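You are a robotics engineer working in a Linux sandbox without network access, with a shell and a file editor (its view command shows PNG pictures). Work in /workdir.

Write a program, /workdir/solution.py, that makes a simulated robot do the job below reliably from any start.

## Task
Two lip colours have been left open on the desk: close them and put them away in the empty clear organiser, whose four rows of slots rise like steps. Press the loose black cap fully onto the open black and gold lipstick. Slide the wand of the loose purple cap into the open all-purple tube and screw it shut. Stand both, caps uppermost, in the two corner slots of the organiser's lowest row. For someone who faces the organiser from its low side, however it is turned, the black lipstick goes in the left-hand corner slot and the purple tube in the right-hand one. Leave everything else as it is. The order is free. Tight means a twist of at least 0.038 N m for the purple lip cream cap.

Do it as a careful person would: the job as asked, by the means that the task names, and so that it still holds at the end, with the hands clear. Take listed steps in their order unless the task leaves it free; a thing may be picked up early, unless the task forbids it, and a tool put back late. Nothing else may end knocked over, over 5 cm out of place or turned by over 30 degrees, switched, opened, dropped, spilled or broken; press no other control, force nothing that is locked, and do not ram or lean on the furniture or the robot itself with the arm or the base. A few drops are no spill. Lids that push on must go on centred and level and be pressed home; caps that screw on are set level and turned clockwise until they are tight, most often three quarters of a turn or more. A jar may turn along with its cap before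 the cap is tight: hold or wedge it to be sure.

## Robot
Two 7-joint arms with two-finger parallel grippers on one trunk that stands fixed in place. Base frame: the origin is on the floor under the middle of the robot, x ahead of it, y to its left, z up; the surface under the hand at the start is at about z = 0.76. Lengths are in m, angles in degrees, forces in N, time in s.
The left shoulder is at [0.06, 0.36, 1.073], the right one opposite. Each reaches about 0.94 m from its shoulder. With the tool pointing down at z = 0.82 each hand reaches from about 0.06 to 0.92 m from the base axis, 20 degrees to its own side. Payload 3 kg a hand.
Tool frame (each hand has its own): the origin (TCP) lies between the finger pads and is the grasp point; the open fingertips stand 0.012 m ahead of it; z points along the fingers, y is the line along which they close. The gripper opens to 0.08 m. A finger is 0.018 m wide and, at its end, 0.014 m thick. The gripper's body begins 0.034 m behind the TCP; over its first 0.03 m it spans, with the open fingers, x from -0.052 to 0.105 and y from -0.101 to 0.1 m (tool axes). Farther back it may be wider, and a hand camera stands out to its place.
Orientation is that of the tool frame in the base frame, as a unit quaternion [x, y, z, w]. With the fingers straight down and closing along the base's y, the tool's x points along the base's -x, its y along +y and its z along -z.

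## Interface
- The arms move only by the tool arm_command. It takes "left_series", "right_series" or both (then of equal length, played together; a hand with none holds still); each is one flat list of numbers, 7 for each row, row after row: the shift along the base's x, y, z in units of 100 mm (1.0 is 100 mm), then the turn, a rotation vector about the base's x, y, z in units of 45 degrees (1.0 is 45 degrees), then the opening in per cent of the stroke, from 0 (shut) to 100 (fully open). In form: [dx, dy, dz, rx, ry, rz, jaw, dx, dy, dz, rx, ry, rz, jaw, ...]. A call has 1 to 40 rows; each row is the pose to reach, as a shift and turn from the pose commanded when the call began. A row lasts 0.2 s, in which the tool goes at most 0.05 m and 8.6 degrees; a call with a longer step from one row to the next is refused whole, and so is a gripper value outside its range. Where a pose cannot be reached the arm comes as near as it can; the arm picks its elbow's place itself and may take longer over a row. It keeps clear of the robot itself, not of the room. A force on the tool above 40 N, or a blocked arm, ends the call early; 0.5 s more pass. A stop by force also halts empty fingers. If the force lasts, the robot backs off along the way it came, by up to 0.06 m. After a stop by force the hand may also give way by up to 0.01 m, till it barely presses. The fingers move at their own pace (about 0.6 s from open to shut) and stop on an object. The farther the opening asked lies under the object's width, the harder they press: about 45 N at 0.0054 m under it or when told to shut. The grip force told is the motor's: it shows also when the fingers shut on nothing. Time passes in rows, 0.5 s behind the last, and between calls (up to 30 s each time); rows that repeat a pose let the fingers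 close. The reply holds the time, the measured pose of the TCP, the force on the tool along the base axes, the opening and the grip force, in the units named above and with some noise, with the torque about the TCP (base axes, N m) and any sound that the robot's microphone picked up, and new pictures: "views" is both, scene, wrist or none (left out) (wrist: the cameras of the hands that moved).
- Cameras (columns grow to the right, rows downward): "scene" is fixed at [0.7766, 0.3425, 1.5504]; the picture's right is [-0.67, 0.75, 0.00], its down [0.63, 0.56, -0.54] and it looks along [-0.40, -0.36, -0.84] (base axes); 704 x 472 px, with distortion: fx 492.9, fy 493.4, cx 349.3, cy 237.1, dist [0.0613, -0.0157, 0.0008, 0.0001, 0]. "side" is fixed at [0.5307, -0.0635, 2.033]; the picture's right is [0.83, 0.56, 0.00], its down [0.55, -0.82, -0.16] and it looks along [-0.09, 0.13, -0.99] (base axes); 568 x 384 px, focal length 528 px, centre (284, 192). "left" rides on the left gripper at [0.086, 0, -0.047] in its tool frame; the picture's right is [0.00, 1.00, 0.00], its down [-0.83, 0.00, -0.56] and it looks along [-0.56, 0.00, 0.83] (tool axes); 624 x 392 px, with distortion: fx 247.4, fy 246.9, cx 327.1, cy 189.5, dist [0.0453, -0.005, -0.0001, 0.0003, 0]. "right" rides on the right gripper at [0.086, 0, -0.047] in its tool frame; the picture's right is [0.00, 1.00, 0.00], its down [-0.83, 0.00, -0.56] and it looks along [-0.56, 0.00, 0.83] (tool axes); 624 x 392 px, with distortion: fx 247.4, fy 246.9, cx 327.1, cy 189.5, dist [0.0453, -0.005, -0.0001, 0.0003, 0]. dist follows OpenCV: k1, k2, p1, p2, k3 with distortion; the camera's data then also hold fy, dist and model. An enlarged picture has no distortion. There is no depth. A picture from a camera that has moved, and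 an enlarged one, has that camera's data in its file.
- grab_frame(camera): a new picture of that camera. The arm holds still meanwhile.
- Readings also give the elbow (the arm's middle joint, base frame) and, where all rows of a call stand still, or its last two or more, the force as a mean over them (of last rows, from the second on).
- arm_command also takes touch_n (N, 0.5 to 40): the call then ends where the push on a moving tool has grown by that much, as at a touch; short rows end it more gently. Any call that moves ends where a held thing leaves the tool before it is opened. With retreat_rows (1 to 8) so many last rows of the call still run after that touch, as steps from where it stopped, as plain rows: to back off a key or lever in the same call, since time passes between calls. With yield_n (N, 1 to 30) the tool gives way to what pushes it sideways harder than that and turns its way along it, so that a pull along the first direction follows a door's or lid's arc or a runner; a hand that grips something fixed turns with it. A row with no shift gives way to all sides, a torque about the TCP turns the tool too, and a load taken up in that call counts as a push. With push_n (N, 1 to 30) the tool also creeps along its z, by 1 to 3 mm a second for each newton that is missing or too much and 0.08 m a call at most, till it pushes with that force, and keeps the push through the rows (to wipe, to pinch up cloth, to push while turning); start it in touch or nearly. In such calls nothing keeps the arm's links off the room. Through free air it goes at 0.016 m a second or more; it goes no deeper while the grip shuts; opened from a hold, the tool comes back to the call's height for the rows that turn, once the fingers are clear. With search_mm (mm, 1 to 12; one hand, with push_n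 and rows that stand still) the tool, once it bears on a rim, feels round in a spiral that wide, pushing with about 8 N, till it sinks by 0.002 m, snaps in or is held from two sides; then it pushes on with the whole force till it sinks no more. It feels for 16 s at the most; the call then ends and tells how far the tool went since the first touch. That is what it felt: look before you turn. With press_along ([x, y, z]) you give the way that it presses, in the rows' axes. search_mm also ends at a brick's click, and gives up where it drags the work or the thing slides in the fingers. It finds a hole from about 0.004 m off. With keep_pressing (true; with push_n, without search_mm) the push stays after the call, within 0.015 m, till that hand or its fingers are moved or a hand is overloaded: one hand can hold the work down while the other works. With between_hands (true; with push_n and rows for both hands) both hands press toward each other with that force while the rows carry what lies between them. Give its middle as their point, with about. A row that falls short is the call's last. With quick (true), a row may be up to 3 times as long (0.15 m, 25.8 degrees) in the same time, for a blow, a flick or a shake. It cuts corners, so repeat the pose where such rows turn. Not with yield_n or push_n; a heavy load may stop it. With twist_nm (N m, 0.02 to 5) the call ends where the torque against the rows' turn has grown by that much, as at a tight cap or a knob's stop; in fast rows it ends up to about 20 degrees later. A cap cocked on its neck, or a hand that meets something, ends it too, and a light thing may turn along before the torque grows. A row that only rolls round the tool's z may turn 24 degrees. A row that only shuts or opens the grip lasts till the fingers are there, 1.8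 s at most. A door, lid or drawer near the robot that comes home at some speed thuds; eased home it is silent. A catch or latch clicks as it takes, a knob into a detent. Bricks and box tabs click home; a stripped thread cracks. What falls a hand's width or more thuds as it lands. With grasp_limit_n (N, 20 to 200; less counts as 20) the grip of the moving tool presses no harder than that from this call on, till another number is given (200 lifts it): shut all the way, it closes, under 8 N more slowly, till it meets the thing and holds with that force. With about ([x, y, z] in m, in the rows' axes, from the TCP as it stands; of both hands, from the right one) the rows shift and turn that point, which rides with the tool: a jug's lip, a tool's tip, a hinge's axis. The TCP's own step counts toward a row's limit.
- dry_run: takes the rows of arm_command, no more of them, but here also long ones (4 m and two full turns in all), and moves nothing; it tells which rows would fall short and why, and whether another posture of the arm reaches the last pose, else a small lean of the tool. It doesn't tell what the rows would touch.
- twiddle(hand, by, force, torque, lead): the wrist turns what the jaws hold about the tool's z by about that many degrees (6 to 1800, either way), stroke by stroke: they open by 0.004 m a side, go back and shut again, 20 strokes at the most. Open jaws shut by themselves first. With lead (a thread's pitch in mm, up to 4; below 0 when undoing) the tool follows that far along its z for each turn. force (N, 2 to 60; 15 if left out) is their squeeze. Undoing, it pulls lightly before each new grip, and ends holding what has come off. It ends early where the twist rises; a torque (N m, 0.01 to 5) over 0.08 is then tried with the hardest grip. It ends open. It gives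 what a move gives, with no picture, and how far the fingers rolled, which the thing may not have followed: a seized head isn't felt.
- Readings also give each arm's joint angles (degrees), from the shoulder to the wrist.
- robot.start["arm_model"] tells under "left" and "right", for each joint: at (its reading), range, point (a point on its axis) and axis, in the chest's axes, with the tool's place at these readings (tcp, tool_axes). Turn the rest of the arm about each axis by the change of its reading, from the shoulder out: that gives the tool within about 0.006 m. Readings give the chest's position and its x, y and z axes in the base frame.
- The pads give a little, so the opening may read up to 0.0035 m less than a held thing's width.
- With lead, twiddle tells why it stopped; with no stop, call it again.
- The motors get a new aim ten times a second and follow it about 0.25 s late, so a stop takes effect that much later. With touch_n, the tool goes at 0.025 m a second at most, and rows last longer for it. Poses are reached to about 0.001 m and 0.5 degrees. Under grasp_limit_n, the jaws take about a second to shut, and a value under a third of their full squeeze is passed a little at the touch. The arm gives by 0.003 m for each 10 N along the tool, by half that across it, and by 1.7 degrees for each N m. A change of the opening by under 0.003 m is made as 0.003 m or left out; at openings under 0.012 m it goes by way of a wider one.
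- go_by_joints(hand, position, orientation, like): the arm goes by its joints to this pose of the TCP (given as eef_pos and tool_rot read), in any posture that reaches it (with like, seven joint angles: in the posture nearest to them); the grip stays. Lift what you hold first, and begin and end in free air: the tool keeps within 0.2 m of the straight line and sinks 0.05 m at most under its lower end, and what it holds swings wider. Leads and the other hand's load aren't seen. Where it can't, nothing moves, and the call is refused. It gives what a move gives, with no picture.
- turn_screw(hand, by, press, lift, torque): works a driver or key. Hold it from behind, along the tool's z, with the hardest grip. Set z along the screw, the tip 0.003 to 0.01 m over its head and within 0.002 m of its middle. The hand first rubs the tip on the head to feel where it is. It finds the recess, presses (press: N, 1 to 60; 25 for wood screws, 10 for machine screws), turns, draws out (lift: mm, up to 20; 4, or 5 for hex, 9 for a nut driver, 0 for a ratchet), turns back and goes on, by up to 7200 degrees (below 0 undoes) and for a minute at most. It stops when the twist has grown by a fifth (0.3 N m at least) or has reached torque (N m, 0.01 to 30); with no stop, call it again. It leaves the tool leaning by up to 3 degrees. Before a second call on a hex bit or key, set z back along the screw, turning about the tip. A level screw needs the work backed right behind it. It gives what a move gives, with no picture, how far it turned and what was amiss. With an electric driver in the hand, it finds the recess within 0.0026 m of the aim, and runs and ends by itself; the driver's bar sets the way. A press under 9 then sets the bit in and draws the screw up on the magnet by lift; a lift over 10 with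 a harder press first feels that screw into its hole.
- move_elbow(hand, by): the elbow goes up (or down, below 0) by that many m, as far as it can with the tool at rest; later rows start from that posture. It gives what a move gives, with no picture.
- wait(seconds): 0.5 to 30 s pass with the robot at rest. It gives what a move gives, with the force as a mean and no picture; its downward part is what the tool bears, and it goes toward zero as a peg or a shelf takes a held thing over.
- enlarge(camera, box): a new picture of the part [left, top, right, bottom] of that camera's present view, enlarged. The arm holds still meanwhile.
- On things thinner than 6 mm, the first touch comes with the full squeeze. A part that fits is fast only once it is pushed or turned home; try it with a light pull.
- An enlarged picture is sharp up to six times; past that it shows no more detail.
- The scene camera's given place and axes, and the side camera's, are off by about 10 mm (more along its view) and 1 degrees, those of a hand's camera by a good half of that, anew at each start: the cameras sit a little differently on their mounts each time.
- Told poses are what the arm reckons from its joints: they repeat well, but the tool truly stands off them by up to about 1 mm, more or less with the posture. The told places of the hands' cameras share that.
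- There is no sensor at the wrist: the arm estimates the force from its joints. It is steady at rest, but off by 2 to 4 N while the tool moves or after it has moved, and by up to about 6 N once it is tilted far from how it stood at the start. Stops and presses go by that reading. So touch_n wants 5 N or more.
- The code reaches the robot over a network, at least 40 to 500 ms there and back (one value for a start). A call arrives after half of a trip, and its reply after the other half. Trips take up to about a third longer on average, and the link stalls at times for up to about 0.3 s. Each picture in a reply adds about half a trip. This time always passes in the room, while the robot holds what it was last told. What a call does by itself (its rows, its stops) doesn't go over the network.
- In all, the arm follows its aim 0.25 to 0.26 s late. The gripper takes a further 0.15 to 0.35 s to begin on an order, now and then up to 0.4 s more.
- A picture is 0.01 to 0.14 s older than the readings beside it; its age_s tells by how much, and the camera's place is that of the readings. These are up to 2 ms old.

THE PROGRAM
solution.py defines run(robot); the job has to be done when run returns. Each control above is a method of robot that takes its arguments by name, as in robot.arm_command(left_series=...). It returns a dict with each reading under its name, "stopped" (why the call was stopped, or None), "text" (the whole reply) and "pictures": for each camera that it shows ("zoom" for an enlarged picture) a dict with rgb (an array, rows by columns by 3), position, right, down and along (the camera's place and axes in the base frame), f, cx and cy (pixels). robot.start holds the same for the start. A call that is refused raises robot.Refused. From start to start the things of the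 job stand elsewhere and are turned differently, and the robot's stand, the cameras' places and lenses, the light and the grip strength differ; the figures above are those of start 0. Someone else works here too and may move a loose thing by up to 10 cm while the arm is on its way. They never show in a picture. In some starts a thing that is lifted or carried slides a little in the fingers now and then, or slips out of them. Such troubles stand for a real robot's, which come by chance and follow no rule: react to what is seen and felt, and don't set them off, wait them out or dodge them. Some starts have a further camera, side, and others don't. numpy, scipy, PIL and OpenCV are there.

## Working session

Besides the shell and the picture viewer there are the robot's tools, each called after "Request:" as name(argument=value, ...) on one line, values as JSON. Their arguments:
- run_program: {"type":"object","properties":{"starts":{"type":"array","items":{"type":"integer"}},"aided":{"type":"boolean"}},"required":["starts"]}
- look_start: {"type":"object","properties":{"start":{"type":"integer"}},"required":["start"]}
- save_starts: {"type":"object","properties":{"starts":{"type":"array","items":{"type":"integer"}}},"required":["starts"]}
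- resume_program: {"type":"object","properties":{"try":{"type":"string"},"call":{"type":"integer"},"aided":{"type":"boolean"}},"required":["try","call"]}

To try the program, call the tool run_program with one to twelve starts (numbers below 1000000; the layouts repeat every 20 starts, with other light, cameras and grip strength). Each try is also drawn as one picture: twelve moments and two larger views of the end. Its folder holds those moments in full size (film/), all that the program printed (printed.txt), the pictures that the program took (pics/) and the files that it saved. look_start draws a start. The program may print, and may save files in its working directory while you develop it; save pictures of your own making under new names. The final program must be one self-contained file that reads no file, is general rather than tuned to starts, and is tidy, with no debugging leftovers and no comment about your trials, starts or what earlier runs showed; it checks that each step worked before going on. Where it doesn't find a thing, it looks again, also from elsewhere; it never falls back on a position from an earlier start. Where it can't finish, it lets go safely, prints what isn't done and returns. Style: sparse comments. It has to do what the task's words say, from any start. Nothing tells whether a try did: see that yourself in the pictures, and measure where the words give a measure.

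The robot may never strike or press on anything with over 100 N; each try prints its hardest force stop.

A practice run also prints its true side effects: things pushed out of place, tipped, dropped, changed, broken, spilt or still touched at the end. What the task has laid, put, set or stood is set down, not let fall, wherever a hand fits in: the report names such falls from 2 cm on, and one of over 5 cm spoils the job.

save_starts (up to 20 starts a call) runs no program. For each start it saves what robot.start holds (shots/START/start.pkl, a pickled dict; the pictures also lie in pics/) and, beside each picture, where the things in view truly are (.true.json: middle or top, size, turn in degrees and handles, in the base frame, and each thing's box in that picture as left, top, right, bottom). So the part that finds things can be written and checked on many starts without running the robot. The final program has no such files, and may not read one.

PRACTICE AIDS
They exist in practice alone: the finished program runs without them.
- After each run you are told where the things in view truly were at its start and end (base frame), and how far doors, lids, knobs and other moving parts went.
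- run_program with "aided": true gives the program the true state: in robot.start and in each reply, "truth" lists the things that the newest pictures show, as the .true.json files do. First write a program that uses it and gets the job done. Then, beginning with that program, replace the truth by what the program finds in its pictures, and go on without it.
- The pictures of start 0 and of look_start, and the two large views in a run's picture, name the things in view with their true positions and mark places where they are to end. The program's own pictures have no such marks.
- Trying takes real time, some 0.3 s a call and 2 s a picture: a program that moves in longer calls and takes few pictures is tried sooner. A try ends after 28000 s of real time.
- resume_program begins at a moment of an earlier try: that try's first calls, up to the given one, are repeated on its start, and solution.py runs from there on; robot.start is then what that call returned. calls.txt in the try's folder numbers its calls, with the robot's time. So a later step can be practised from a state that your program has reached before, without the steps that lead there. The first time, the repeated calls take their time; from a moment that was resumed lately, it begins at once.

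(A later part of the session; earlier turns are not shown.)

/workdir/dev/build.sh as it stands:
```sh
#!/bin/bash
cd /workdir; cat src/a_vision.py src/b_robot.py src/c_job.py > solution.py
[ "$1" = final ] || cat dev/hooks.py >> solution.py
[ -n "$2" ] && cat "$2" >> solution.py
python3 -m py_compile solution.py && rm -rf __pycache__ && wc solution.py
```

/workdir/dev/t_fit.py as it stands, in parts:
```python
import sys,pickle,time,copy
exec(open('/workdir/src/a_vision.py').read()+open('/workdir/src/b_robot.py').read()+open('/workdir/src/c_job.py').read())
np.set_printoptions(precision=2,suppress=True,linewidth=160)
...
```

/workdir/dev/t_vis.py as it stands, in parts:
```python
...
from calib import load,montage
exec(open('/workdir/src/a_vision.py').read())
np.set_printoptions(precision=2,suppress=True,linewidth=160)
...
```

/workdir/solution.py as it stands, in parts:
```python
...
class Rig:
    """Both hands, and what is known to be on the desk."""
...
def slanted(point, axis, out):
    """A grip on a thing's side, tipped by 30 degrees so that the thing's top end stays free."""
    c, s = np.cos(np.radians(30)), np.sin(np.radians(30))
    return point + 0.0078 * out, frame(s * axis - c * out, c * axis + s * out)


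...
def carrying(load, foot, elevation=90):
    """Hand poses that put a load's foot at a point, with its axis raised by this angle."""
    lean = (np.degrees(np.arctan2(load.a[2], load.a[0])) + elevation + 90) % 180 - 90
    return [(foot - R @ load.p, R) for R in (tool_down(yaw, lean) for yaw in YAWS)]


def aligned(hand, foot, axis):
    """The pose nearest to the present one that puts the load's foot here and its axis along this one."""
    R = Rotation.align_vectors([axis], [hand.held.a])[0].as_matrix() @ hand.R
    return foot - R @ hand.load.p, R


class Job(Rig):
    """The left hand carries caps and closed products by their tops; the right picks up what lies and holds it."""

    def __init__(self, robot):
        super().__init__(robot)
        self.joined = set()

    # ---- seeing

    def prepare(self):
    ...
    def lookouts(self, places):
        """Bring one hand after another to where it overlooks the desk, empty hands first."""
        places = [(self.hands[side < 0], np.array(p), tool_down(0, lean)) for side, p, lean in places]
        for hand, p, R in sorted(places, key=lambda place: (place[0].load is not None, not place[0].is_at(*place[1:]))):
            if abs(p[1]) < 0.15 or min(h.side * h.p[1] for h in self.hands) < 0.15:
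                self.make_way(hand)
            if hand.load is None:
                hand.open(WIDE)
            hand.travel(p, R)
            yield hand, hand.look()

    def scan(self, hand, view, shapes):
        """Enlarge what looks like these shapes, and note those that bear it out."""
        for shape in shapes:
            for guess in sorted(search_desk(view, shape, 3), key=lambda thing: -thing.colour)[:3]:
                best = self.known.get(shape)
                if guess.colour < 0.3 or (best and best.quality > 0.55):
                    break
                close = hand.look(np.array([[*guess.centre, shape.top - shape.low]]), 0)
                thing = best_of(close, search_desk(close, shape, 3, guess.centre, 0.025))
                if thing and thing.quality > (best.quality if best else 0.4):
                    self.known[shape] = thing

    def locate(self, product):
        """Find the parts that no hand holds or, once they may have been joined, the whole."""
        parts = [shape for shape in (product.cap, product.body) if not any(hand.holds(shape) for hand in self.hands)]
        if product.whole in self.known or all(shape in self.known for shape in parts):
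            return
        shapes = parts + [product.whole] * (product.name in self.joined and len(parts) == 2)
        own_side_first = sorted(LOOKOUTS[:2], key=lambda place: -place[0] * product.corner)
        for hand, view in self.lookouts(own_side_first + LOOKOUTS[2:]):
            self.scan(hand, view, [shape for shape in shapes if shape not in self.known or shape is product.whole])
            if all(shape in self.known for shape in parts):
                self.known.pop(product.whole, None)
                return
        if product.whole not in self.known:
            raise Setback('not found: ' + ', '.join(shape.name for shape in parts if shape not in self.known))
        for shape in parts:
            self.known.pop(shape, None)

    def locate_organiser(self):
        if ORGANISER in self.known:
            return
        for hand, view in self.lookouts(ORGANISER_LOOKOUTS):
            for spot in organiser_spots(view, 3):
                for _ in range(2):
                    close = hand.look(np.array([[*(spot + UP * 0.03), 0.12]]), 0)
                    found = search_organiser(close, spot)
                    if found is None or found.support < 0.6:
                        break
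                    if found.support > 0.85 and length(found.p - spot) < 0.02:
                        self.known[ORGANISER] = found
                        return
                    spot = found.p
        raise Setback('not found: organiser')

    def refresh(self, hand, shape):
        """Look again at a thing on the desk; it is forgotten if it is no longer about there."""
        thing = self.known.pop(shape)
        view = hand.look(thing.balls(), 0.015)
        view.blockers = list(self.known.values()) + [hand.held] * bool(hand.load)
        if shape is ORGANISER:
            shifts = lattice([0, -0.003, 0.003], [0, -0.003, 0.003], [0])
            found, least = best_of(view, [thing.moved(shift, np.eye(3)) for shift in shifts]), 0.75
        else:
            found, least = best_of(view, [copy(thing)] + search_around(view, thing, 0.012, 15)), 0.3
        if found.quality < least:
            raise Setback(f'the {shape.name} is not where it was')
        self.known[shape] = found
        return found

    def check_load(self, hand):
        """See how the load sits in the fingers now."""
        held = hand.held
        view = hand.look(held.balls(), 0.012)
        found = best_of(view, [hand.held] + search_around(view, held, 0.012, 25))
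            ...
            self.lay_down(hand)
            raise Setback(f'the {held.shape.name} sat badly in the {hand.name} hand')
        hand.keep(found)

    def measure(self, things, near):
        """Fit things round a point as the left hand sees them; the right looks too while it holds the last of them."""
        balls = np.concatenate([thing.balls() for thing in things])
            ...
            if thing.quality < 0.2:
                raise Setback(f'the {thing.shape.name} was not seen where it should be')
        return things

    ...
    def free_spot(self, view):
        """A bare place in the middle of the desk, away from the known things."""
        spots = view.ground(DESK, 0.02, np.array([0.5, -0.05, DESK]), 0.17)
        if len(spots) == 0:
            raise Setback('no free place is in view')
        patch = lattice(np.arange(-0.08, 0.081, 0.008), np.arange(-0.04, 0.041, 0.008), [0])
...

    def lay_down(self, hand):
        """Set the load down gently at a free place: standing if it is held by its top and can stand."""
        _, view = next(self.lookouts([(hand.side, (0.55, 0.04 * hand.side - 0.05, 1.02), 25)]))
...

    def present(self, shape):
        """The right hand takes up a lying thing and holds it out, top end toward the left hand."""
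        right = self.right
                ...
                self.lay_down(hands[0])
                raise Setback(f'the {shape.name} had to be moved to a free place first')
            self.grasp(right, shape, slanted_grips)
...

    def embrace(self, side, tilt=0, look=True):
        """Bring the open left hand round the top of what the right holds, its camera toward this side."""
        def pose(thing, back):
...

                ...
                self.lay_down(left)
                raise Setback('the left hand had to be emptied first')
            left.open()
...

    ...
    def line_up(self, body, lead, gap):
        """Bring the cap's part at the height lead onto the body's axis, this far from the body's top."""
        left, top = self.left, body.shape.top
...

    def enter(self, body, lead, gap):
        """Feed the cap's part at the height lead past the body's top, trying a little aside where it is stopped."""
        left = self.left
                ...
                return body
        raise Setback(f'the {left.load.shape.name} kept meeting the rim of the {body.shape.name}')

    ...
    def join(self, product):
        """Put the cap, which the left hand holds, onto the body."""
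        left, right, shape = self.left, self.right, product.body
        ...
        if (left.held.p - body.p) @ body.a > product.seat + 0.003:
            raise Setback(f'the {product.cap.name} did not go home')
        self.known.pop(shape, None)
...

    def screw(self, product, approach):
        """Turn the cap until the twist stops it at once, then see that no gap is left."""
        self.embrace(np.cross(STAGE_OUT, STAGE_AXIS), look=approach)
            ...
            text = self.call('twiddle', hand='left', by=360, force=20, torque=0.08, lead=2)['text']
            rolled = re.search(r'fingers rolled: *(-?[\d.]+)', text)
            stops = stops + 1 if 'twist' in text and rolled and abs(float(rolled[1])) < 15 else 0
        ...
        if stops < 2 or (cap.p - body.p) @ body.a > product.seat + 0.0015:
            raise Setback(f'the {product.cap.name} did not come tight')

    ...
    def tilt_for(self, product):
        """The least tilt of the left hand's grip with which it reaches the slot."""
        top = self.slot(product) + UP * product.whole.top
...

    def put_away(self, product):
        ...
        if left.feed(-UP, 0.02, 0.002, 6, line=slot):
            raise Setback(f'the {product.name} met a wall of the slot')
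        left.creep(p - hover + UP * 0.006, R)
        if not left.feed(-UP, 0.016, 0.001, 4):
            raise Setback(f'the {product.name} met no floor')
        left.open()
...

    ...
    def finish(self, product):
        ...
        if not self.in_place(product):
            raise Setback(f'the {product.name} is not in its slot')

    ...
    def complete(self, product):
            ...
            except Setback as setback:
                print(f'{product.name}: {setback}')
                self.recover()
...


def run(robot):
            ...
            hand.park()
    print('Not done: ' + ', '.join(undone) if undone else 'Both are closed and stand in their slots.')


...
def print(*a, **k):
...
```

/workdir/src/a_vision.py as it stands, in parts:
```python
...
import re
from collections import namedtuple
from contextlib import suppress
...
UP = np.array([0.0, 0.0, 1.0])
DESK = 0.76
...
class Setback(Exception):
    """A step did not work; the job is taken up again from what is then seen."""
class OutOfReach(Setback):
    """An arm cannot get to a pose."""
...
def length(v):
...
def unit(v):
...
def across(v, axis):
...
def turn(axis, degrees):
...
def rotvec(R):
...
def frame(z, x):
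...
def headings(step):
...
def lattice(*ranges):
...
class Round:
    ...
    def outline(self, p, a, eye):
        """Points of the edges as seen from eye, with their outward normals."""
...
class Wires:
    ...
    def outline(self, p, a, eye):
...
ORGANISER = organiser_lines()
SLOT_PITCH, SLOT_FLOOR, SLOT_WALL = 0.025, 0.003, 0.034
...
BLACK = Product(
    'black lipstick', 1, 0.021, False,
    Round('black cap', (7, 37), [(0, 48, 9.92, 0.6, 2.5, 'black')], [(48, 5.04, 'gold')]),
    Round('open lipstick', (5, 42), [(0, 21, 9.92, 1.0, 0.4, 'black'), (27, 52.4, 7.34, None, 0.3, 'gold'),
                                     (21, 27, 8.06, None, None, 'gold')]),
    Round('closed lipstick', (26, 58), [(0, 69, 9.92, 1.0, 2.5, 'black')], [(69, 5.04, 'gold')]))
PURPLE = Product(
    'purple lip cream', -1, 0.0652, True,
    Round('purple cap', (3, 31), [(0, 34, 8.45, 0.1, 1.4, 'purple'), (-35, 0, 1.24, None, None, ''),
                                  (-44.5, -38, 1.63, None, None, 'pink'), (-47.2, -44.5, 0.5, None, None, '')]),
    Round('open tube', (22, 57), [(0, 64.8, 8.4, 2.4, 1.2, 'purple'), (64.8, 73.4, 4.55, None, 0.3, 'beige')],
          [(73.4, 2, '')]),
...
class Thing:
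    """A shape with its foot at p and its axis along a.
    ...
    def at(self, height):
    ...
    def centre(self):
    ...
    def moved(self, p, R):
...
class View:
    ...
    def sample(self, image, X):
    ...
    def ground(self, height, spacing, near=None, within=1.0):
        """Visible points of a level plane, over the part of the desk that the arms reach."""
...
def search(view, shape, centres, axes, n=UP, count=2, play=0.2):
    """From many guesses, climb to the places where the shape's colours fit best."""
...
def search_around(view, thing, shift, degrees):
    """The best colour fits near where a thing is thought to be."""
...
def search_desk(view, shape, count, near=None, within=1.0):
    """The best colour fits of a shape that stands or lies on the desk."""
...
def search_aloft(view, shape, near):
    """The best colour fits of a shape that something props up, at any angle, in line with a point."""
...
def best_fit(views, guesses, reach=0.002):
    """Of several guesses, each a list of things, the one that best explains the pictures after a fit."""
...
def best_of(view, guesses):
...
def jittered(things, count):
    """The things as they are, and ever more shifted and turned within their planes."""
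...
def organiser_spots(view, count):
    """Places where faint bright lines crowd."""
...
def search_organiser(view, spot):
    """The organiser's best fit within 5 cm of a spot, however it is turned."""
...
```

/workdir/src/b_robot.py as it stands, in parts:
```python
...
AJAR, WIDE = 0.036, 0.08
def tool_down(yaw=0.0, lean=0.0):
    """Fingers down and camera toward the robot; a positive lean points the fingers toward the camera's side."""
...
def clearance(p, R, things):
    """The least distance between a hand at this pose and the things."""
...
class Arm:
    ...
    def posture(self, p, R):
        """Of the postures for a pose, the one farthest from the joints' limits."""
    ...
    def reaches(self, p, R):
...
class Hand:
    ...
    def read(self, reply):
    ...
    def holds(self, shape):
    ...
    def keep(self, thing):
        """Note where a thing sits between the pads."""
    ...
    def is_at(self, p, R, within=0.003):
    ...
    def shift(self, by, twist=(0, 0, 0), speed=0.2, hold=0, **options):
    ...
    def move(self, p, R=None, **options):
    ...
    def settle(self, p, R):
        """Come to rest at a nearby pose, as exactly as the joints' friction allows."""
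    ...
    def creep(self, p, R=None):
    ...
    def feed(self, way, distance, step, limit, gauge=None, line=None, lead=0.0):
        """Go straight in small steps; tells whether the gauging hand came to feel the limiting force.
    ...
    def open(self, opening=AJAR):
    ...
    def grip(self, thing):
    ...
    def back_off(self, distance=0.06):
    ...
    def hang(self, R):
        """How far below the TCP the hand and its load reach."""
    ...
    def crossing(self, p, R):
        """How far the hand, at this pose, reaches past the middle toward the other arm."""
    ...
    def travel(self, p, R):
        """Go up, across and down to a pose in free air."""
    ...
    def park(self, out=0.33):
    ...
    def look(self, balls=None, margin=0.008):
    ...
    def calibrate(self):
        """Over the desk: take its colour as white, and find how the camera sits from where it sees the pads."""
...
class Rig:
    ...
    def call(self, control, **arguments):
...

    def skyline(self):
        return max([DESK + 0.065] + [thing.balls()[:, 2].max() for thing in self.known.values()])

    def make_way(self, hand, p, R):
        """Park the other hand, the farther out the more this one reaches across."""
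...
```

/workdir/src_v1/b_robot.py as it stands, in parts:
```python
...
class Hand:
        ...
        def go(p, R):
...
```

```bash
cd /workdir && cat > src/c_job.py <<'E'


# ---------------------------------------------------------------- the job

# Where the right hand presents things to the left: the point it grips, the thing's axis, and its own side of it.
STAGE = np.array([0.49, 0.0, 0.94])
STAGE_AXIS = unit([0.383, 0.663, 0.643])
STAGE_OUT = turn(STAGE_AXIS, 45) @ unit(across(UP, STAGE_AXIS))
YAWS = sorted(range(-165, 181, 15), key=abs)
# Places to look from: side, position and lean.
LOOKOUTS = [(1, (0.52, 0.20, 1.02), 40), (-1, (0.52, -0.20, 1.02), 40), (-1, (0.62, -0.02, 1.02), 5),
            (1, (0.62, 0.22, 1.02), 10), (-1, (0.62, -0.28, 1.02), 10), (1, (0.45, 0.0, 1.0), 30),
            (1, (0.48, 0.45, 1.02), 25), (-1, (0.48, -0.45, 1.02), 25)]
ORGANISER_LOOKOUTS = [(-1, (0.62, -0.02, 1.02), 5), (1, (0.62, 0.12, 1.02), 5), (-1, (0.66, -0.12, 1.02), 12),
                      (1, (0.52, 0.05, 1.02), 10)]


def slanted(point, axis, out):
    """A grip on a thing's side, tipped by 30 degrees so that the thing's top end stays free."""
    c, s = np.cos(np.radians(30)), np.sin(np.radians(30))
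    return point + 0.0078 * out, frame(s * axis - c * out, c * axis + s * out)


def slanted_grips(thing):
    return [slanted(thing.at(thing.shape.side_grip), thing.a, unit(across(UP, thing.a)))]


def top_grips(thing):
    return [(thing.at(thing.shape.top_grip), frame(-thing.a, tool_down(yaw)[:, 0])) for yaw in YAWS]


def plain_grips(thing):
    out = unit(across(UP, thing.a))
    return [(thing.centre + 0.0055 * out, frame(-out, sign * thing.a)) for sign in (1, -1)]


def carrying(load, foot, elevation=90):
    """Hand poses that put a load's foot at a point, with its axis raised by this angle."""
    lean = (np.degrees(np.arctan2(load.a[2], load.a[0])) + elevation + 90) % 180 - 90
    return [(foot - R @ load.p, R) for R in (tool_down(yaw, lean) for yaw in YAWS)]


def aligned(hand, foot, axis):
    """The pose nearest to the present one that puts the load's foot here and its axis along this one."""
    R = Rotation.align_vectors([axis], [hand.held.a])[0].as_matrix() @ hand.R
    return foot - R @ hand.load.p, R


class Job(Rig):
    """The left hand carries caps and closed products by their tops; the right picks up what lies and holds it."""

    def __init__(self, robot):
        super().__init__(robot)
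        self.capped, self.closed = set(), set()

    # ---- seeing

    def prepare(self):
        for hand, product, (_, p, lean) in zip(self.hands, (BLACK, PURPLE), LOOKOUTS):
            if hand.white is None:
                hand.travel(np.array(p), tool_down(0, lean))
                hand.calibrate()
                self.scan(hand, hand.look(), [product.cap, product.body])

    def lookouts(self, places):
        """Bring one hand after another to where it overlooks the desk, empty hands first."""
        places = [(self.hands[side < 0], np.array(p), tool_down(0, lean)) for side, p, lean in places]
        for hand, p, R in sorted(places, key=lambda place: place[0].load is not None):
            if abs(p[1]) < 0.15 or min(h.side * h.p[1] for h in self.hands) < 0.15:
                self.make_way(hand, p, R)
            if hand.load is None:
                hand.open(WIDE)
            hand.travel(p, R)
            yield hand, hand.look()

    def scan(self, hand, view, shapes):
        """Enlarge what looks like these shapes, and note those that bear it out."""
        organiser = self.known.get(ORGANISER)
        for shape in shapes:
            for guess in sorted(search_desk(view, shape, 3), key=lambda thing: -thing.colour)[:3]:
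                best = self.known.get(shape)
                if guess.colour < 0.3 or (best and best.quality > 0.55):
                    break
                close = hand.look(np.array([[*guess.centre, shape.top - shape.low]]), 0)
                thing = best_of(close, search_desk(close, shape, 3, guess.centre, 0.025))
                if organiser and length(guess.centre - organiser.p) < 0.14:
                    propped = best_of(close, search_aloft(close, shape, guess.centre))
                    if propped and propped.quality > max(0.5, thing.quality + 0.15 if thing else 0):
                        thing = propped
                if thing and thing.quality > (best.quality if best else 0.4):
                    self.known[shape] = thing

    def locate(self, product):
        """Find the parts that no hand holds or, once the cap has been on, the whole."""
        parts = [shape for shape in (product.cap, product.body) if not any(hand.holds(shape) for hand in self.hands)]
        if product.whole in self.known or all(shape in self.known for shape in parts):
            return
        shapes = [product.whole] * (product in self.capped and len(parts) == 2) + parts
        own_side_first = sorted(LOOKOUTS[:2], key=lambda place: -place[0] * product.corner)
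        for hand, view in self.lookouts(own_side_first + LOOKOUTS[2:]):
            self.scan(hand, view, [shape for shape in shapes if shape not in self.known])
            apart = all(shape in self.known for shape in parts)
            if product.whole in self.known and (product in self.closed or not apart):
                self.forget(*parts)
                return
            if apart:
                self.forget(product.whole)
                self.closed.discard(product)
                return
        missing = [shape.name for shape in parts if shape not in self.known]
        self.forget(*parts)
        raise Setback('not found: ' + ', '.join(missing))

    def locate_organiser(self):
        if ORGANISER in self.known:
            return
        for hand, view in self.lookouts(ORGANISER_LOOKOUTS):
            for spot in organiser_spots(view, 3):
                for _ in range(2):
                    close = hand.look(np.array([[*(spot + UP * 0.03), 0.12]]), 0)
                    close.blockers = self.besides(ORGANISER) + [hand.held] * bool(hand.load)
                    found = search_organiser(close, spot)
                    if found is None or found.support < 0.6:
                        break
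                    if found.support > 0.85 and length(found.p - spot) < 0.02:
                        self.known[ORGANISER] = found
                        return
                    spot = found.p
        raise Setback('not found: organiser')

    def refresh(self, hand, shape):
        """Look again at a thing on the desk; it is forgotten if it is no longer about there."""
        thing = self.known.pop(shape)
        view = hand.look(thing.balls(), 0.015)
        view.blockers = self.besides(shape) + [hand.held] * bool(hand.load)
        if shape is ORGANISER:
            shifts = lattice([0, -0.003, 0.003], [0, -0.003, 0.003], [0])
            found, least = best_of(view, [thing.moved(shift, np.eye(3)) for shift in shifts]), 0.75
        else:
            found, least = best_of(view, [copy(thing)] + search_around(view, thing, 0.012, 15)), 0.35
        if found.quality < least:
            raise Setback(f'the {shape.name} is not where it was')
        self.known[shape] = found
        return found

    def check_load(self, hand):
        """See how the load sits in the fingers now."""
        held = hand.held
        view = hand.look(held.balls(), 0.012)
        found = best_of(view, [hand.held] + search_around(view, held, 0.012, 25))
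        if found.quality < 0.25:
            self.lay_down(hand)
            raise Setback(f'the {held.shape.name} sat badly in the {hand.name} hand')
        hand.keep(found)

    def measure(self, things, near):
        """Fit things round a point as the left hand sees them; the right looks too while it holds the last of them."""
        balls = np.concatenate([thing.balls() for thing in things])
        balls = balls[length(balls[:, :3] - near) < 0.065]
        views, things = [self.left.look(balls, 0.006)], [copy(thing) for thing in things]
        if self.right.load:
            views.append(self.right.look(balls, 0.006))
            views[1].doubt *= 25
            things[-1].give = 0.0015
        things = best_fit(views, jittered(things, 10), 0.003)
        for thing in things:
            if thing.quality < 0.2:
                raise Setback(f'the {thing.shape.name} was not seen where it should be')
        return things

    # ---- handling

    def choose(self, hand, poses, target=None):
        """The first of these poses that the arm reaches, those well clear of all things but the target first."""
        rooms = [min(clearance(p, R, self.besides(target)), 0.012) // 0.003 for p, R in poses]
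        for room, pose in sorted(zip(rooms, poses), key=lambda pair: -pair[0]):
            if room > 0 and hand.crossing(*pose) < 0.18 and hand.arm.reaches(*pose):
                return pose
        raise OutOfReach(f'the {hand.name} hand finds no room or reach')

    def grasp(self, hand, shape, grips):
        if hand.load:
            self.lay_down(hand)
        p, R = self.choose(hand, grips(self.known[shape]), shape)
        self.make_way(hand, p, R)
        hand.open()
        hand.travel(p - 0.075 * R[:, 2], R)
        for back in (0.028, 0.0):
            thing = self.refresh(hand, shape)
            p, R = min(grips(thing), key=lambda pose: length(rotvec(pose[1] @ hand.R.T)))
            if back:
                hand.move(p - back * R[:, 2], R, speed=0.08, hold=1)
        hand.settle(p - 0.025 * R[:, 2], R)
        hand.creep(p, R)
        hand.grip(self.known.pop(shape))

    def free_spot(self, view):
        """A bare place in the middle of the desk, away from the known things."""
        middle = np.array([0.48, -0.02, DESK])
        spots = view.ground(DESK, 0.02, middle, 0.17)
        if len(spots) == 0:
            raise Setback('no free place is in view')
        patch = lattice(np.arange(-0.08, 0.081, 0.008), np.arange(-0.04, 0.041, 0.008), [0])
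        score = 10 * view.sample(view.maps['plain'], spots[:, None] + patch).mean(1) - length(spots - middle)
        for thing in self.known.values():
            score -= 5 * (0.11 - length((spots[:, None] - thing.balls()[:, :3])[..., :2]).min(1)).clip(0)
        return spots[score.argmax()]

    def lay_down(self, hand):
        """Set the load down gently at a free place: standing if it is held by its top and can stand."""
        _, view = next(self.lookouts([(hand.side, (0.55, 0.04 * hand.side - 0.02, 1.02), 25)]))
        spot, load = self.free_spot(view), hand.load
        shape, middle = load.shape, (load.shape.low + load.shape.top) / 2
        elevation = 0 if load.a[2] > -0.7 else 152 if shape.low < 0 else 90
        poses = [(spot - R @ load.at(middle) * [1, 1, 0] + UP * (hand.hang(R) + 0.012), R)
                 for _, R in carrying(load, spot, elevation)]
        p, R = self.choose(hand, poses)
        self.make_way(hand, p, R)
        hand.travel(p + UP * 0.03, R)
        hand.move(p, R, speed=0.04)
        hand.feed(-UP, 0.025, 0.001, 4)
        held = hand.held
        hand.open()
        hand.back_off()
        axis, height = (UP, 0) if elevation == 90 else (unit(across(held.a, UP)), shape.radius)
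        self.known[shape] = Thing(shape, [*(held.at(middle) - axis * middle)[:2], DESK + height], axis)

    def bring_near(self, shape):
        """Move a lying thing to the middle of the desk with whichever hand gets at it."""
        for hand in sorted(self.hands, key=lambda hand: -hand.side * self.known[shape].centre[1]):
            with suppress(OutOfReach):
                self.grasp(hand, shape, plain_grips)
            if hand.holds(shape):
                self.lay_down(hand)
                raise Setback(f'the {shape.name} had to be moved to a free place first')
        self.forget(shape)
        raise Setback(f'neither hand gets at the {shape.name}')

    def present(self, shape):
        """The right hand takes up a lying thing and holds it out, top end toward the left hand."""
        right, stage = self.right, slanted(STAGE, STAGE_AXIS, STAGE_OUT)
        if not right.holds(shape):
            try:
                self.grasp(right, shape, slanted_grips)
            except OutOfReach:
                self.bring_near(shape)
        if not right.is_at(*stage, 0.02):
            self.make_way(right, *stage)
            right.travel(*stage)
        self.check_load(right)

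    def embrace(self, side, tilt=0, look=True):
        """Bring the open left hand round the top of what the right holds, its camera toward this side."""
        def pose(thing, back):
            return thing.at(thing.shape.top_grip + back), frame(-thing.a, side) @ turn([0, 1, 0], tilt)

        left, thing = self.left, self.right.held
        if look:
            if left.load:
                self.lay_down(left)
                raise Setback('the left hand had to be emptied first')
            left.open()
            if length(left.p - thing.at(thing.shape.top)) > 0.07:
                left.travel(*pose(thing, 0.09))
            left.move(*pose(thing, 0.04), speed=0.08, hold=1)
            thing, = self.measure([thing], thing.at(thing.shape.top - 0.02))
            left.settle(*pose(thing, 0.025))
        left.creep(*pose(thing, 0))
        left.settle(*pose(thing, 0))
        return thing

    def take_over(self, tilt=0):
        thing = self.embrace(-STAGE_OUT, tilt)
        self.left.grip(thing)
        self.right.open()
        self.right.back_off(0.05)
        self.left.back_off(0.03)

    def line_up(self, body, lead, gap):
        """Bring the cap's part at the height lead onto the body's axis, this far from the body's top."""
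        left, top = self.left, body.shape.top
        for _ in range(4):
            left.settle(*aligned(left, body.at(top + gap - lead), body.a))
            cap, body = self.measure([left.held, body], body.at(top + gap / 2))
            left.load = cap.moved(-left.R.T @ left.p, left.R.T)
            if length(across(cap.at(lead) - body.p, body.a)) < 0.002:
                break
        return body

    def enter(self, body, lead, gap):
        """Feed the cap's part at the height lead past the body's top, trying a little aside where it is stopped."""
        left = self.left
        gauge, limit = (self.right, 3) if self.right.load else (left, 4)
        for aside in ((0, 0), (0, 0), (0.7, 0), (-0.7, 0), (0, 0.6), (0, -0.6), (1.4, 0), (-1.4, 0)):
            body = self.line_up(body, lead, gap)
            line = body.at(body.shape.top) + left.R[:, :2] @ aside / 1000
            left.settle(*aligned(left, line + body.a * (0.004 - lead), body.a))
            if not left.feed(-body.a, 0.008, 0.001, limit, gauge, line, lead):
                return body
        raise Setback(f'the {left.load.shape.name} kept meeting the rim of the {body.shape.name}')

    def press(self, product, body):
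        """Press the held cap home, harder only as long as it neither snaps nor reaches its seat."""
        left, self.heard = self.left, ''
        for force in (12, 18, 26):
            bears = left.feed(-body.a, 0.016, 0.0012, force, self.right if self.right.load else left, left.held.p)
            if not bears:
                break
            if 'snap' in self.heard or (force > 12 and (left.held.p - body.p) @ body.a < product.seat + 0.0007):
                self.closed.add(product)
                return
        raise Setback(f'the {product.cap.name} did not go home')

    def join(self, product):
        """Put the cap, which the left hand holds, onto the body."""
        left, right, shape = self.left, self.right, product.body
        clear = shape.top - product.cap.low + 0.024
        if right.holds(shape):
            body = right.held
            R = frame(-body.a, np.cross(STAGE_OUT, body.a))
            left.travel(body.at(clear) - R @ left.load.p, R)
        else:
            p, R = self.choose(left, carrying(left.load, self.known[shape].at(product.seat)), shape)
            self.make_way(left, p, R)
            left.travel(p + UP * (clear - product.seat), R)
            body = self.refresh(left, shape)
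        self.check_load(left)
        if product.screws:
            body = self.enter(body, product.cap.low, 0.007)
            self.capped.add(product)
            left.creep(*aligned(left, body.at(shape.top + 0.005), body.a))
            body = self.enter(body, 0.0, 0.004)
            left.feed(-body.a, 0.005, 0.0007, 3, right)
            left.open()
            right.keep(Thing(product.whole, body.p, body.a))
            self.screw(product, False)
            return
        # From a smaller gap, the dark inside of the sleeve would merge with the cap's outline.
        body = self.enter(body, 0.0, 0.024)
        self.capped.add(product)
        self.forget(shape)
        left.creep(*aligned(left, body.at(product.seat + 0.01), body.a))
        self.press(product, body)
        left.keep(Thing(product.whole, left.held.at(-product.seat), left.held.a))
        if right.load:
            right.open()
            right.back_off(0.05)

    def screw(self, product, approach):
        """Turn the cap until the twist stops it at once, then see that no gap is left."""
        self.embrace(np.cross(STAGE_OUT, STAGE_AXIS), look=approach)
        stops = 0
        for _ in range(7):
            text = self.call('twiddle', hand='left', by=360, force=20, torque=0.08, lead=2)['text']
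            rolled = re.search(r'fingers rolled: *(-?[\d.]+)', text)
            stops = stops + 1 if 'twist' in text and rolled and abs(float(rolled[1])) < 15 else 0
            if stops == 2:
                break
        self.left.opening = self.left.gap
        self.left.open()
        self.left.back_off(0.04)
        whole = self.right.held
        cap, body = (Thing(shape, whole.at(h), whole.a, whole.n) for shape, h in ((product.cap, product.seat), (product.body, 0)))
        cap.give = 0.0015
        cap, body = self.measure([cap, body], cap.p)
        if stops < 2 or (cap.p - body.p) @ body.a > product.seat + 0.0015:
            raise Setback(f'the {product.cap.name} did not come tight')
        self.closed.add(product)

    def slot(self, product):
        organiser = self.known[ORGANISER]
        return organiser.at(-1.5 * SLOT_PITCH) + np.cross(UP, organiser.a) * 2.5 * SLOT_PITCH * product.corner + UP * SLOT_FLOOR

    def tilt_for(self, product):
        """The least tilt of the left hand's grip with which it reaches the slot."""
        top = self.slot(product) + UP * product.whole.top
        for tilt in (0, -15, -28):
            if any(self.left.arm.reaches(top + UP * 0.02, tool_down(yaw, tilt)) for yaw in (0, -30)):
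                break
        return tilt

    def put_away(self, product):
        left, hover = self.left, UP * (SLOT_WALL + 0.012)
        p, R = self.choose(left, carrying(left.load, self.slot(product)))
        self.make_way(left, p, R)
        left.travel(p + hover, R)
        for _ in range(3):
            self.check_load(left)
            self.refresh(left, ORGANISER)
            slot = self.slot(product)
            p, R = aligned(left, slot + hover, UP)
            there = left.is_at(p, R)
            left.settle(p, R)
            if there:
                break
        left.creep(p - UP * 0.008, R)
        if left.feed(-UP, 0.02, 0.002, 6, line=slot):
            raise Setback(f'the {product.name} met a wall of the slot')
        left.creep(p - hover + UP * 0.006, R)
        if not left.feed(-UP, 0.016, 0.001, 4):
            raise Setback(f'the {product.name} met no floor')
        left.open()
        self.known[product.whole] = Thing(product.whole, slot, UP, play=4)
        left.shift(UP * 0.055, speed=0.06, hold=1)

    # ---- the whole job

    def in_place(self, product):
        whole = self.known.get(product.whole)
        return bool(whole and whole.stands and length((whole.p - self.slot(product))[:2]) < 0.009)

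    def finish(self, product):
        """Take a product from whatever state it is in to its slot."""
        left, right = self.hands
        self.prepare()
        self.locate_organiser()
        if not (left.holds(product.whole) or right.holds(product.whole)):
            self.locate(product)
        if self.in_place(product):
            return
        whole = self.known.get(product.whole)
        if whole and whole.stands:
            self.grasp(left, product.whole, top_grips)
            if not product.screws and product not in self.closed:
                self.press(product, Thing(product.body, whole.p - UP * product.seat, UP))
        elif whole or right.holds(product.whole):
            self.present(product.whole)
            if product.screws and product not in self.closed:
                self.screw(product, True)
        elif not left.holds(product.whole):
            if product.cap in self.known and self.known[product.cap].stands:
                self.grasp(left, product.cap, top_grips)
            elif not left.holds(product.cap):
                self.present(product.cap)
                self.take_over()
            if right.holds(product.body) or product.screws or not self.known[product.body].stands:
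                self.present(product.body)
            self.join(product)
        if right.holds(product.whole):
            self.take_over(self.tilt_for(product))
        self.put_away(product)
        self.refresh(left, product.whole)
        if not self.in_place(product):
            raise Setback(f'the {product.name} is not in its slot')

    def recover(self):
        """Draw the hands back from whatever they are at."""
        for hand in self.hands:
            with suppress(Setback):
                if hand.load is None:
                    hand.open(max(hand.opening, AJAR))
                if (hand is self.left or hand.load is None) and (hand.p[2] < 0.93 or hand.side * hand.p[1] < 0.15):
                    hand.back_off()

    def complete(self, product):
        """Keep at a product until it is in place or the setbacks repeat; then let go."""
        setbacks = Counter()
        while setbacks.total() < 16 and max(setbacks.values(), default=0) < 4:
            try:
                self.finish(product)
                return True
            except Setback as setback:
                print(f'{product.name}: {setback}')
                setbacks[str(setback)] += 1
                self.recover()
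        for hand in self.hands:
            with suppress(Setback):
                if hand.load:
                    self.lay_down(hand)
        return False

    def review(self):
        """A last look from above; what is no longer where it was left is forgotten."""
        hand, _ = next(self.lookouts(ORGANISER_LOOKOUTS))
        for shape in list(self.known):
            with suppress(Setback):
                self.refresh(hand, shape)


def run(robot):
    job = Job(robot)
    for product in (BLACK, PURPLE):
        job.complete(product)
    with suppress(Setback):
        job.review()
    undone = [product.name for product in (BLACK, PURPLE) if not job.complete(product)]
    for hand in job.hands:
        with suppress(Setback):
            hand.park()
    print('Not done: ' + ', '.join(undone) if undone else 'Both are closed and stand in their slots.')
E
python3 - <<'E'
s=open('/workdir/src/b_robot.py').read()
s=s.replace('''    def skyline(self):''','''    def besides(self, shape):
        return [thing for thing in self.known.values() if thing.shape is not shape]

    def forget(self, *shapes):
        for shape in shapes:
            self.known.pop(shape, None)

    def skyline(self):''')
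open('/workdir/src/b_robot.py','w').write(s)
s=open('/workdir/src/a_vision.py').read()
s=s.replace("from collections import namedtuple","from collections import Counter, namedtuple")
open('/workdir/src/a_vision.py','w').write(s)
E
cd /workdir; dev/build.sh final; cat > dev/t_reach.py <<'E'
import sys,pickle,glob; sys.path.insert(0,'/workdir')
from solution import *
class Rb: start=pickle.load(open('/workdir/shots/0/start.pkl','rb'))
j=Job(Rb)
def ok(h,poses):
    try: j.choose(h,poses); return True
    except OutOfReach: return False
print('headings 0..330 by 30; R = right slanted, l/r = plain by left/right, . none')
for x in (0.33,0.45,0.57,0.69,0.78):
    row=''
    for y in (0.45,0.3,0.15,0.05,-0.05,-0.2,-0.35):
        for a in headings(30):
            t=Thing(BLACK.whole,np.array([x,y,0.77])-a*0.03,a)
            row+='R' if ok(j.right,slanted_grips(t)) else 'l' if y>-0.02 and ok(j.left,plain_grips(t)) else 'r' if ok(j.right,plain_grips(t)) else 'l' if ok(j.left,plain_grips(t)) else '.'
        row+=' '
    print(x,row,flush=True)
p,R=slanted(STAGE, STAGE_AXIS, STAGE_OUT); print(R[:,2], j.right.arm.posture(p,R))
E
time python3 dev/t_reach.py
```

```text
 1290  7373 60638 solution.py
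headings 0..330 by 30; R = right slanted, l/r = plain by left/right, . none
0.33 ............ .....l.....l RRRRRRRlllll RRRRRRRRRRRR RRRRRRRRRRRR RrRRRRRRRRRR ...RRRRRRR.. 
0.45 llllllllllll llllllllllll RRRRRRRlllll RRRRRRRRRRRR RRRRRRRRRRRR RRRRRRRRRRRR RRRRRRRRRRRR 
0.57 llllllllllll llllllllllll RRRRRRllllll RRRRRRRllRRR RRRRRRRRRRRR RRRRRRRRRRRR RRRRRRRRRRRR 
0.69 llllllllllll llllllllllll RRRRllllllll RRRRRlllllRR RRRRRRrrrRRR RRRRRRrrRRRR RRRRRRRRRRRR 
0.78 llllllllllll llllllllllll llllllllllll RRRllllllll. RRRRrrrrrrRR RRRRRrrrrRRR RRRRrrrrrRRR 
[-0.14173674  0.97886874 -0.14739978] (array([ -1.95796722,  21.32678557,  23.53721528, 130.54211306,
        92.12078578,  69.53045926,  62.57900266]), np.float64(43.457886938343734))
real	0m16.128s
user	0m16.126s
sys	0m0.062s
```

```bash
cd /workdir && cat > dev/t_reach2.py <<'E'
import sys,pickle,glob,json; sys.path.insert(0,'/workdir')
from solution import *
class Rb: start=pickle.load(open('/workdir/shots/0/start.pkl','rb'))
j=Job(Rb)
print('min margin for tool-down at z .82/.90, left')
for x in (0.30,0.33,0.36,0.39,0.42):
    print(x,[ (y,[round(j.left.arm.posture(np.array([x,y,z]),tool_down())[1]) for z in (0.775,0.82,0.9,0.95)]) for y in (0.1,0.2,0.3,0.4)])
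for s in range(20):
    T={}
    for f in glob.glob(f'/workdir/shots/{s}/pics/*.true.json'):
        d=json.load(open(f)); d=d if isinstance(d,list) else d.get('things',d)
        for t in d: T[t['name']]=t.get('centre') or t.get('top')
    print(s,[T.get(n,[None]*2)[:2] for n in ('black lipstick','black lipstick cap')],end='; ')
E
python3 dev/t_reach2.py
cat > dev/faults.py <<'E'


# ======== injected faults (dev only)
_F = dict(rng=None, drops=0, max=2, p=0.13, moves=1)
_call0 = Rig.call
def _fcall(self, control, **k):
    if _F['rng'] is None:
        _F['rng'] = np.random.default_rng(int(abs(self.robot.start['left_eef_pos'][0]) * 1e4) + SEED)
    rng = _F['rng']
    for hand in self.hands:
        key = hand.name + '_series'
        if hand.load and _F['drops'] < _F['max'] and hand.load.shape.name in DROP:
            if key in k and length(np.array(k[key][-7:-4])) > 0.3 and 'touch_n' not in k and rng.random() < _F['p']:
                rows = np.array(k[key]).reshape(-1, 7); i = rng.integers(len(rows)); rows = rows[:i + 3]; rows[i:, 6] = 40
                _F['drops'] += 1; print('INJECT drop', hand.load.shape.name, hand.p.round(3))
                self.robot.arm_command(**{key: rows.ravel().tolist()})
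                return _call0(self, control, **{key: [0, 0, 0, 0, 0, 0, 0] * 3})
    return _call0(self, control, **k)
Rig.call = _fcall
_grasp0 = Job.grasp
def _fgrasp(self, hand, shape, grips):
    if _F['moves'] and _F['rng'].random() < 0.15:
        _F['moves'] -= 1; t = self.known[shape]; d = headings(10)[_F['rng'].integers(36)] * _F['rng'].uniform(0.01, 0.08)
        t.p = t.p + d; print('INJECT move', shape.name, d.round(3))
    return _grasp0(self, hand, shape, grips)
Job.grasp = _fgrasp
SEED = 0
DROP = ('black cap', 'closed lipstick', 'purple cap', 'open tube', 'closed tube', 'open lipstick')
E
dev/build.sh
```

```text
min margin for tool-down at z .82/.90, left
0.3 [(0.1, [13, 10, 10, 12]), (0.2, [3, -1, -1, 2]), (0.3, [10, -1, -1, -1]), (0.4, [-1, -1, -1, -1])]
0.33 [(0.1, [16, 14, 14, 16]), (0.2, [7, 3, 3, 6]), (0.3, [2, -1, -1, -1]), (0.4, [3, -1, -1, -1])]
0.36 [(0.1, [20, 18, 17, 19]), (0.2, [11, 8, 8, 10]), (0.3, [6, 2, 2, 4]), (0.4, [6, 1, 1, 3])]
0.39 [(0.1, [24, 22, 22, 23]), (0.2, [15, 12, 12, 14]), (0.3, [10, 7, 7, 9]), (0.4, [9, 6, 6, 8])]
0.42 [(0.1, [28, 26, 26, 28]), (0.2, [19, 17, 17, 19]), (0.3, [15, 12, 12, 14]), (0.4, [14, 12, 11, 13])]
0 [[0.602, 0.287], [0.5, 0.23]]; 1 [[0.548, 0.164], [0.45, 0.18]]; 2 [[0.613, 0.146], [0.55, 0.28]]; 3 [[0.664, 0.184], [0.55, 0.23]]; 4 [[0.593, 0.252], [0.55, 0.23]]; 5 [[0.404, 0.213], [0.5, 0.28]]; 6 [[0.349, 0.114], [0.45, 0.23]]; 7 [[0.495, 0.061], [0.55, 0.23]]; 8 [[0.657, 0.317], [0.55, 0.23]]; 9 [[0.579, 0.31], [0.5, 0.23]]; 10 [[0.559, 0.142], [0.45, 0.23]]; 11 [[0.439, 0.253], [0.5, 0.23]]; 12 [[0.416, 0.193], [0.5, 0.28]]; 13 [[0.412, 0.046], [0.45, 0.23]]; 14 [[0.566, 0.081], [0.55, 0.23]]; 15 [[0.566, 0.187], [0.5, 0.28]]; 16 [[0.453, 0.246], [0.5, 0.23]]; 17 [[0.457, 0.202], [0.5, 0.18]]; 18 [[0.429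, 0.051], [0.5, 0.18]]; 19 [[0.553, 0.279], [0.5, 0.23]];  1366  7896 64883 solution.py
```

Request:
run_program(starts=[6,11], aided=true)

```text
start 6: the program ran to its end; ended at 519 s after 393 calls; force stops 0; side effects: none; picture: runs/021_start6/film.png
truly, at the start (base frame, m): black lipstick middle [0.349, 0.114, 0.773], turned -45.0 degrees; front row first slot top [0.603, 0.092, 0.763], turned -90.0 degrees; purple lip cream middle [0.437, -0.07, 0.768], turned -90.0 degrees; front row sixth slot top [0.602, -0.033, 0.763], turned -90.0 degrees; highlighter middle [0.65, 0.276, 0.767], turned 87.0 degrees; highlighter middle [0.645, 0.302, 0.767], turned 92.0 degrees; highlighter middle [0.656, 0.25, 0.767], turned 82.0 degrees; black lipstick cap middle [0.45, 0.23, 0.784], turned -90.0 degrees; green highlighter cap middle [0.69, 0.303, 0.767], turned 92.0 degrees; pink highlighter cap middle [0.696, 0.273, 0.767], turned 87.0 degrees; yellow highlighter cap middle [0.701, 0.243, 0.767], turned 82.0 degrees; sponge middle [0.57, 0.42, 0.773]; crusted cream lip oil cap middle [0.709, -0.215, 0.768], turned 81.0 degrees; crusted white lip tint cap middle [0.711, -0.234, 0.766], turned 82.0 degrees; long red black-cap lip gloss cap middle [0.715, -0.258, 0.768], turned 83.0 degrees; short pink black-cap lip gloss cap middle [0.697, -0.273, 0.768], turned 83.0 degrees
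truly, at the end (base frame, m): black lipstick middle [0.602, 0.092, 0.776], turned -45.0 degrees; front row first slot top [0.602, 0.092, 0.763], turned -90.0 degrees; purple lip cream middle [0.6, -0.033, 0.8], turned -155.0 degrees; front row sixth slot top [0.602, -0.033, 0.763], turned -90.0 degrees; sponge middle [0.57, 0.42, 0.773]; highlighter middle [0.645, 0.302, 0.767], turned 92.0 degrees; flower-cap lip gloss cap middle [0.65, -0.377, 0.767], turned 15.0 degrees; highlighter middle [0.65, 0.276, 0.767], turned 87.0 degrees; pink-cap lip gloss cap middle [0.684, -0.29, 0.767], turned 86.0 degrees; pale pink lemon-print lip gloss cap middle [0.641, -0.436, 0.769], turned 76.0 degrees; highlighter middle [0.656, 0.25, 0.767], turned 82.0 degrees; flower-cap lip gloss middle [0.656, -0.399, 0.767], turned 15.0 degrees; frosted-cap lip tint cap middle [0.703, -0.308, 0.769], turned 86.0 degrees; coral and pink lip tint middle [0.67, -0.385, 0.768], turned -161.0 degrees; short pink black-cap lip gloss cap middle [0.697, -0.273, 0.768], turned 83.0 degrees; pale pink lemon-print lip gloss middle [0.661, -0.441, 0.769], turned 76.0 degrees
truly, parts that move: black lipstick sleeve turns from 0 (shut) to 360 (open) degrees: -0 at the start, -0 to -0 on the way, -0 at the end; black lipstick bullet slides from 0 (shut) to 11 (open) mm: -0 at the start, -0 to -0 on the way, -0 at the end; white earphone case lid turns from 0 (shut) to 115 (open) degrees: -0 at the start, -0 to -0 on the way, -0 at the end
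159 purple lip cream: the purple cap slipped out of the left hand
225 purple lip cream: the purple cap had to be moved to a free place first
297 purple lip cream: the open tube slipped out of the right hand
469 purple lip cream: the purple lip cream met a wall of the slot
519 Both are closed and stand in their slots.

start 11: the program ran to its end; ended at 318 s after 255 calls; force stops 0; side effects: none; picture: runs/021_start11/film.png
truly, at the start (base frame, m): black lipstick middle [0.439, 0.253, 0.773], turned 173.0 degrees; front row first slot top [0.653, 0.093, 0.763], turned -90.0 degrees; purple lip cream middle [0.487, -0.07, 0.768], turned -90.0 degrees; front row sixth slot top [0.653, -0.032, 0.763], turned -90.0 degrees; black lipstick cap middle [0.5, 0.23, 0.784], turned -90.0 degrees; black lipstick sleeve middle [0.439, 0.253, 0.8], turned to -0.0 degrees (shut 0.0, open 360.0); black lipstick bullet middle [0.439, 0.253, 0.799], slid to -0.0 (shut 0.0, open 0.011); highlighter middle [0.706, 0.25, 0.767], turned 82.0 degrees; highlighter middle [0.7, 0.276, 0.767], turned 87.0 degrees; highlighter middle [0.694, 0.302, 0.767], turned 92.0 degrees; pink-cap lip gloss cap middle [0.734, -0.29, 0.767], turned 86.0 degrees; flower-cap lip gloss cap middle [0.7, -0.377, 0.767], turned 16.0 degrees; frosted-cap lip tint cap middle [0.753, -0.308, 0.769], turned 86.0 degrees; short pink black-cap lip gloss cap middle [0.748, -0.272, 0.768], turned 83.0 degrees; long red black-cap lip gloss cap middle [0.765, -0.258, 0.768], turned 83.0 degrees; coral and pink lip tint middle [0.72, -0.385, 0.768], turned -161.0 degrees
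truly, at the end (base frame, m): black lipstick middle [0.653, 0.092, 0.776], turned 173.0 degrees; front row first slot top [0.653, 0.092, 0.763], turned -90.0 degrees; purple lip cream middle [0.652, -0.032, 0.8], turned 47.0 degrees; front row sixth slot top [0.653, -0.033, 0.763], turned -90.0 degrees; sponge middle [0.62, 0.42, 0.773]; highlighter middle [0.694, 0.302, 0.767], turned 92.0 degrees; flower-cap lip gloss cap middle [0.7, -0.377, 0.767], turned 16.0 degrees; highlighter middle [0.7, 0.276, 0.767], turned 87.0 degrees; pale pink lemon-print lip gloss cap middle [0.691, -0.436, 0.769], turned 76.0 degrees; pink-cap lip gloss cap middle [0.734, -0.29, 0.767], turned 86.0 degrees; highlighter middle [0.706, 0.25, 0.767], turned 82.0 degrees; flower-cap lip gloss middle [0.706, -0.398, 0.767], turned 16.0 degrees; coral and pink lip tint middle [0.72, -0.385, 0.768], turned -161.0 degrees; frosted-cap lip tint cap middle [0.753, -0.308, 0.769], turned 86.0 degrees; pale pink lemon-print lip gloss middle [0.711, -0.441, 0.769], turned 76.0 degrees; short pink black-cap lip gloss cap middle [0.748, -0.272, 0.768], turned 83.0 degrees
truly, parts that move: black lipstick sleeve turns from 0 (shut) to 360 (open) degrees: -0 at the start, -0 to -0 on the way, -0 at the end; black lipstick bullet slides from 0 (shut) to 11 (open) mm: -0 at the start, -0 to -0 on the way, -0 at the end; white earphone case lid turns from 0 (shut) to 115 (open) degrees: -0 at the start, -0 to -0 on the way, -0 at the end
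318 Both are closed and stand in their slots.
```

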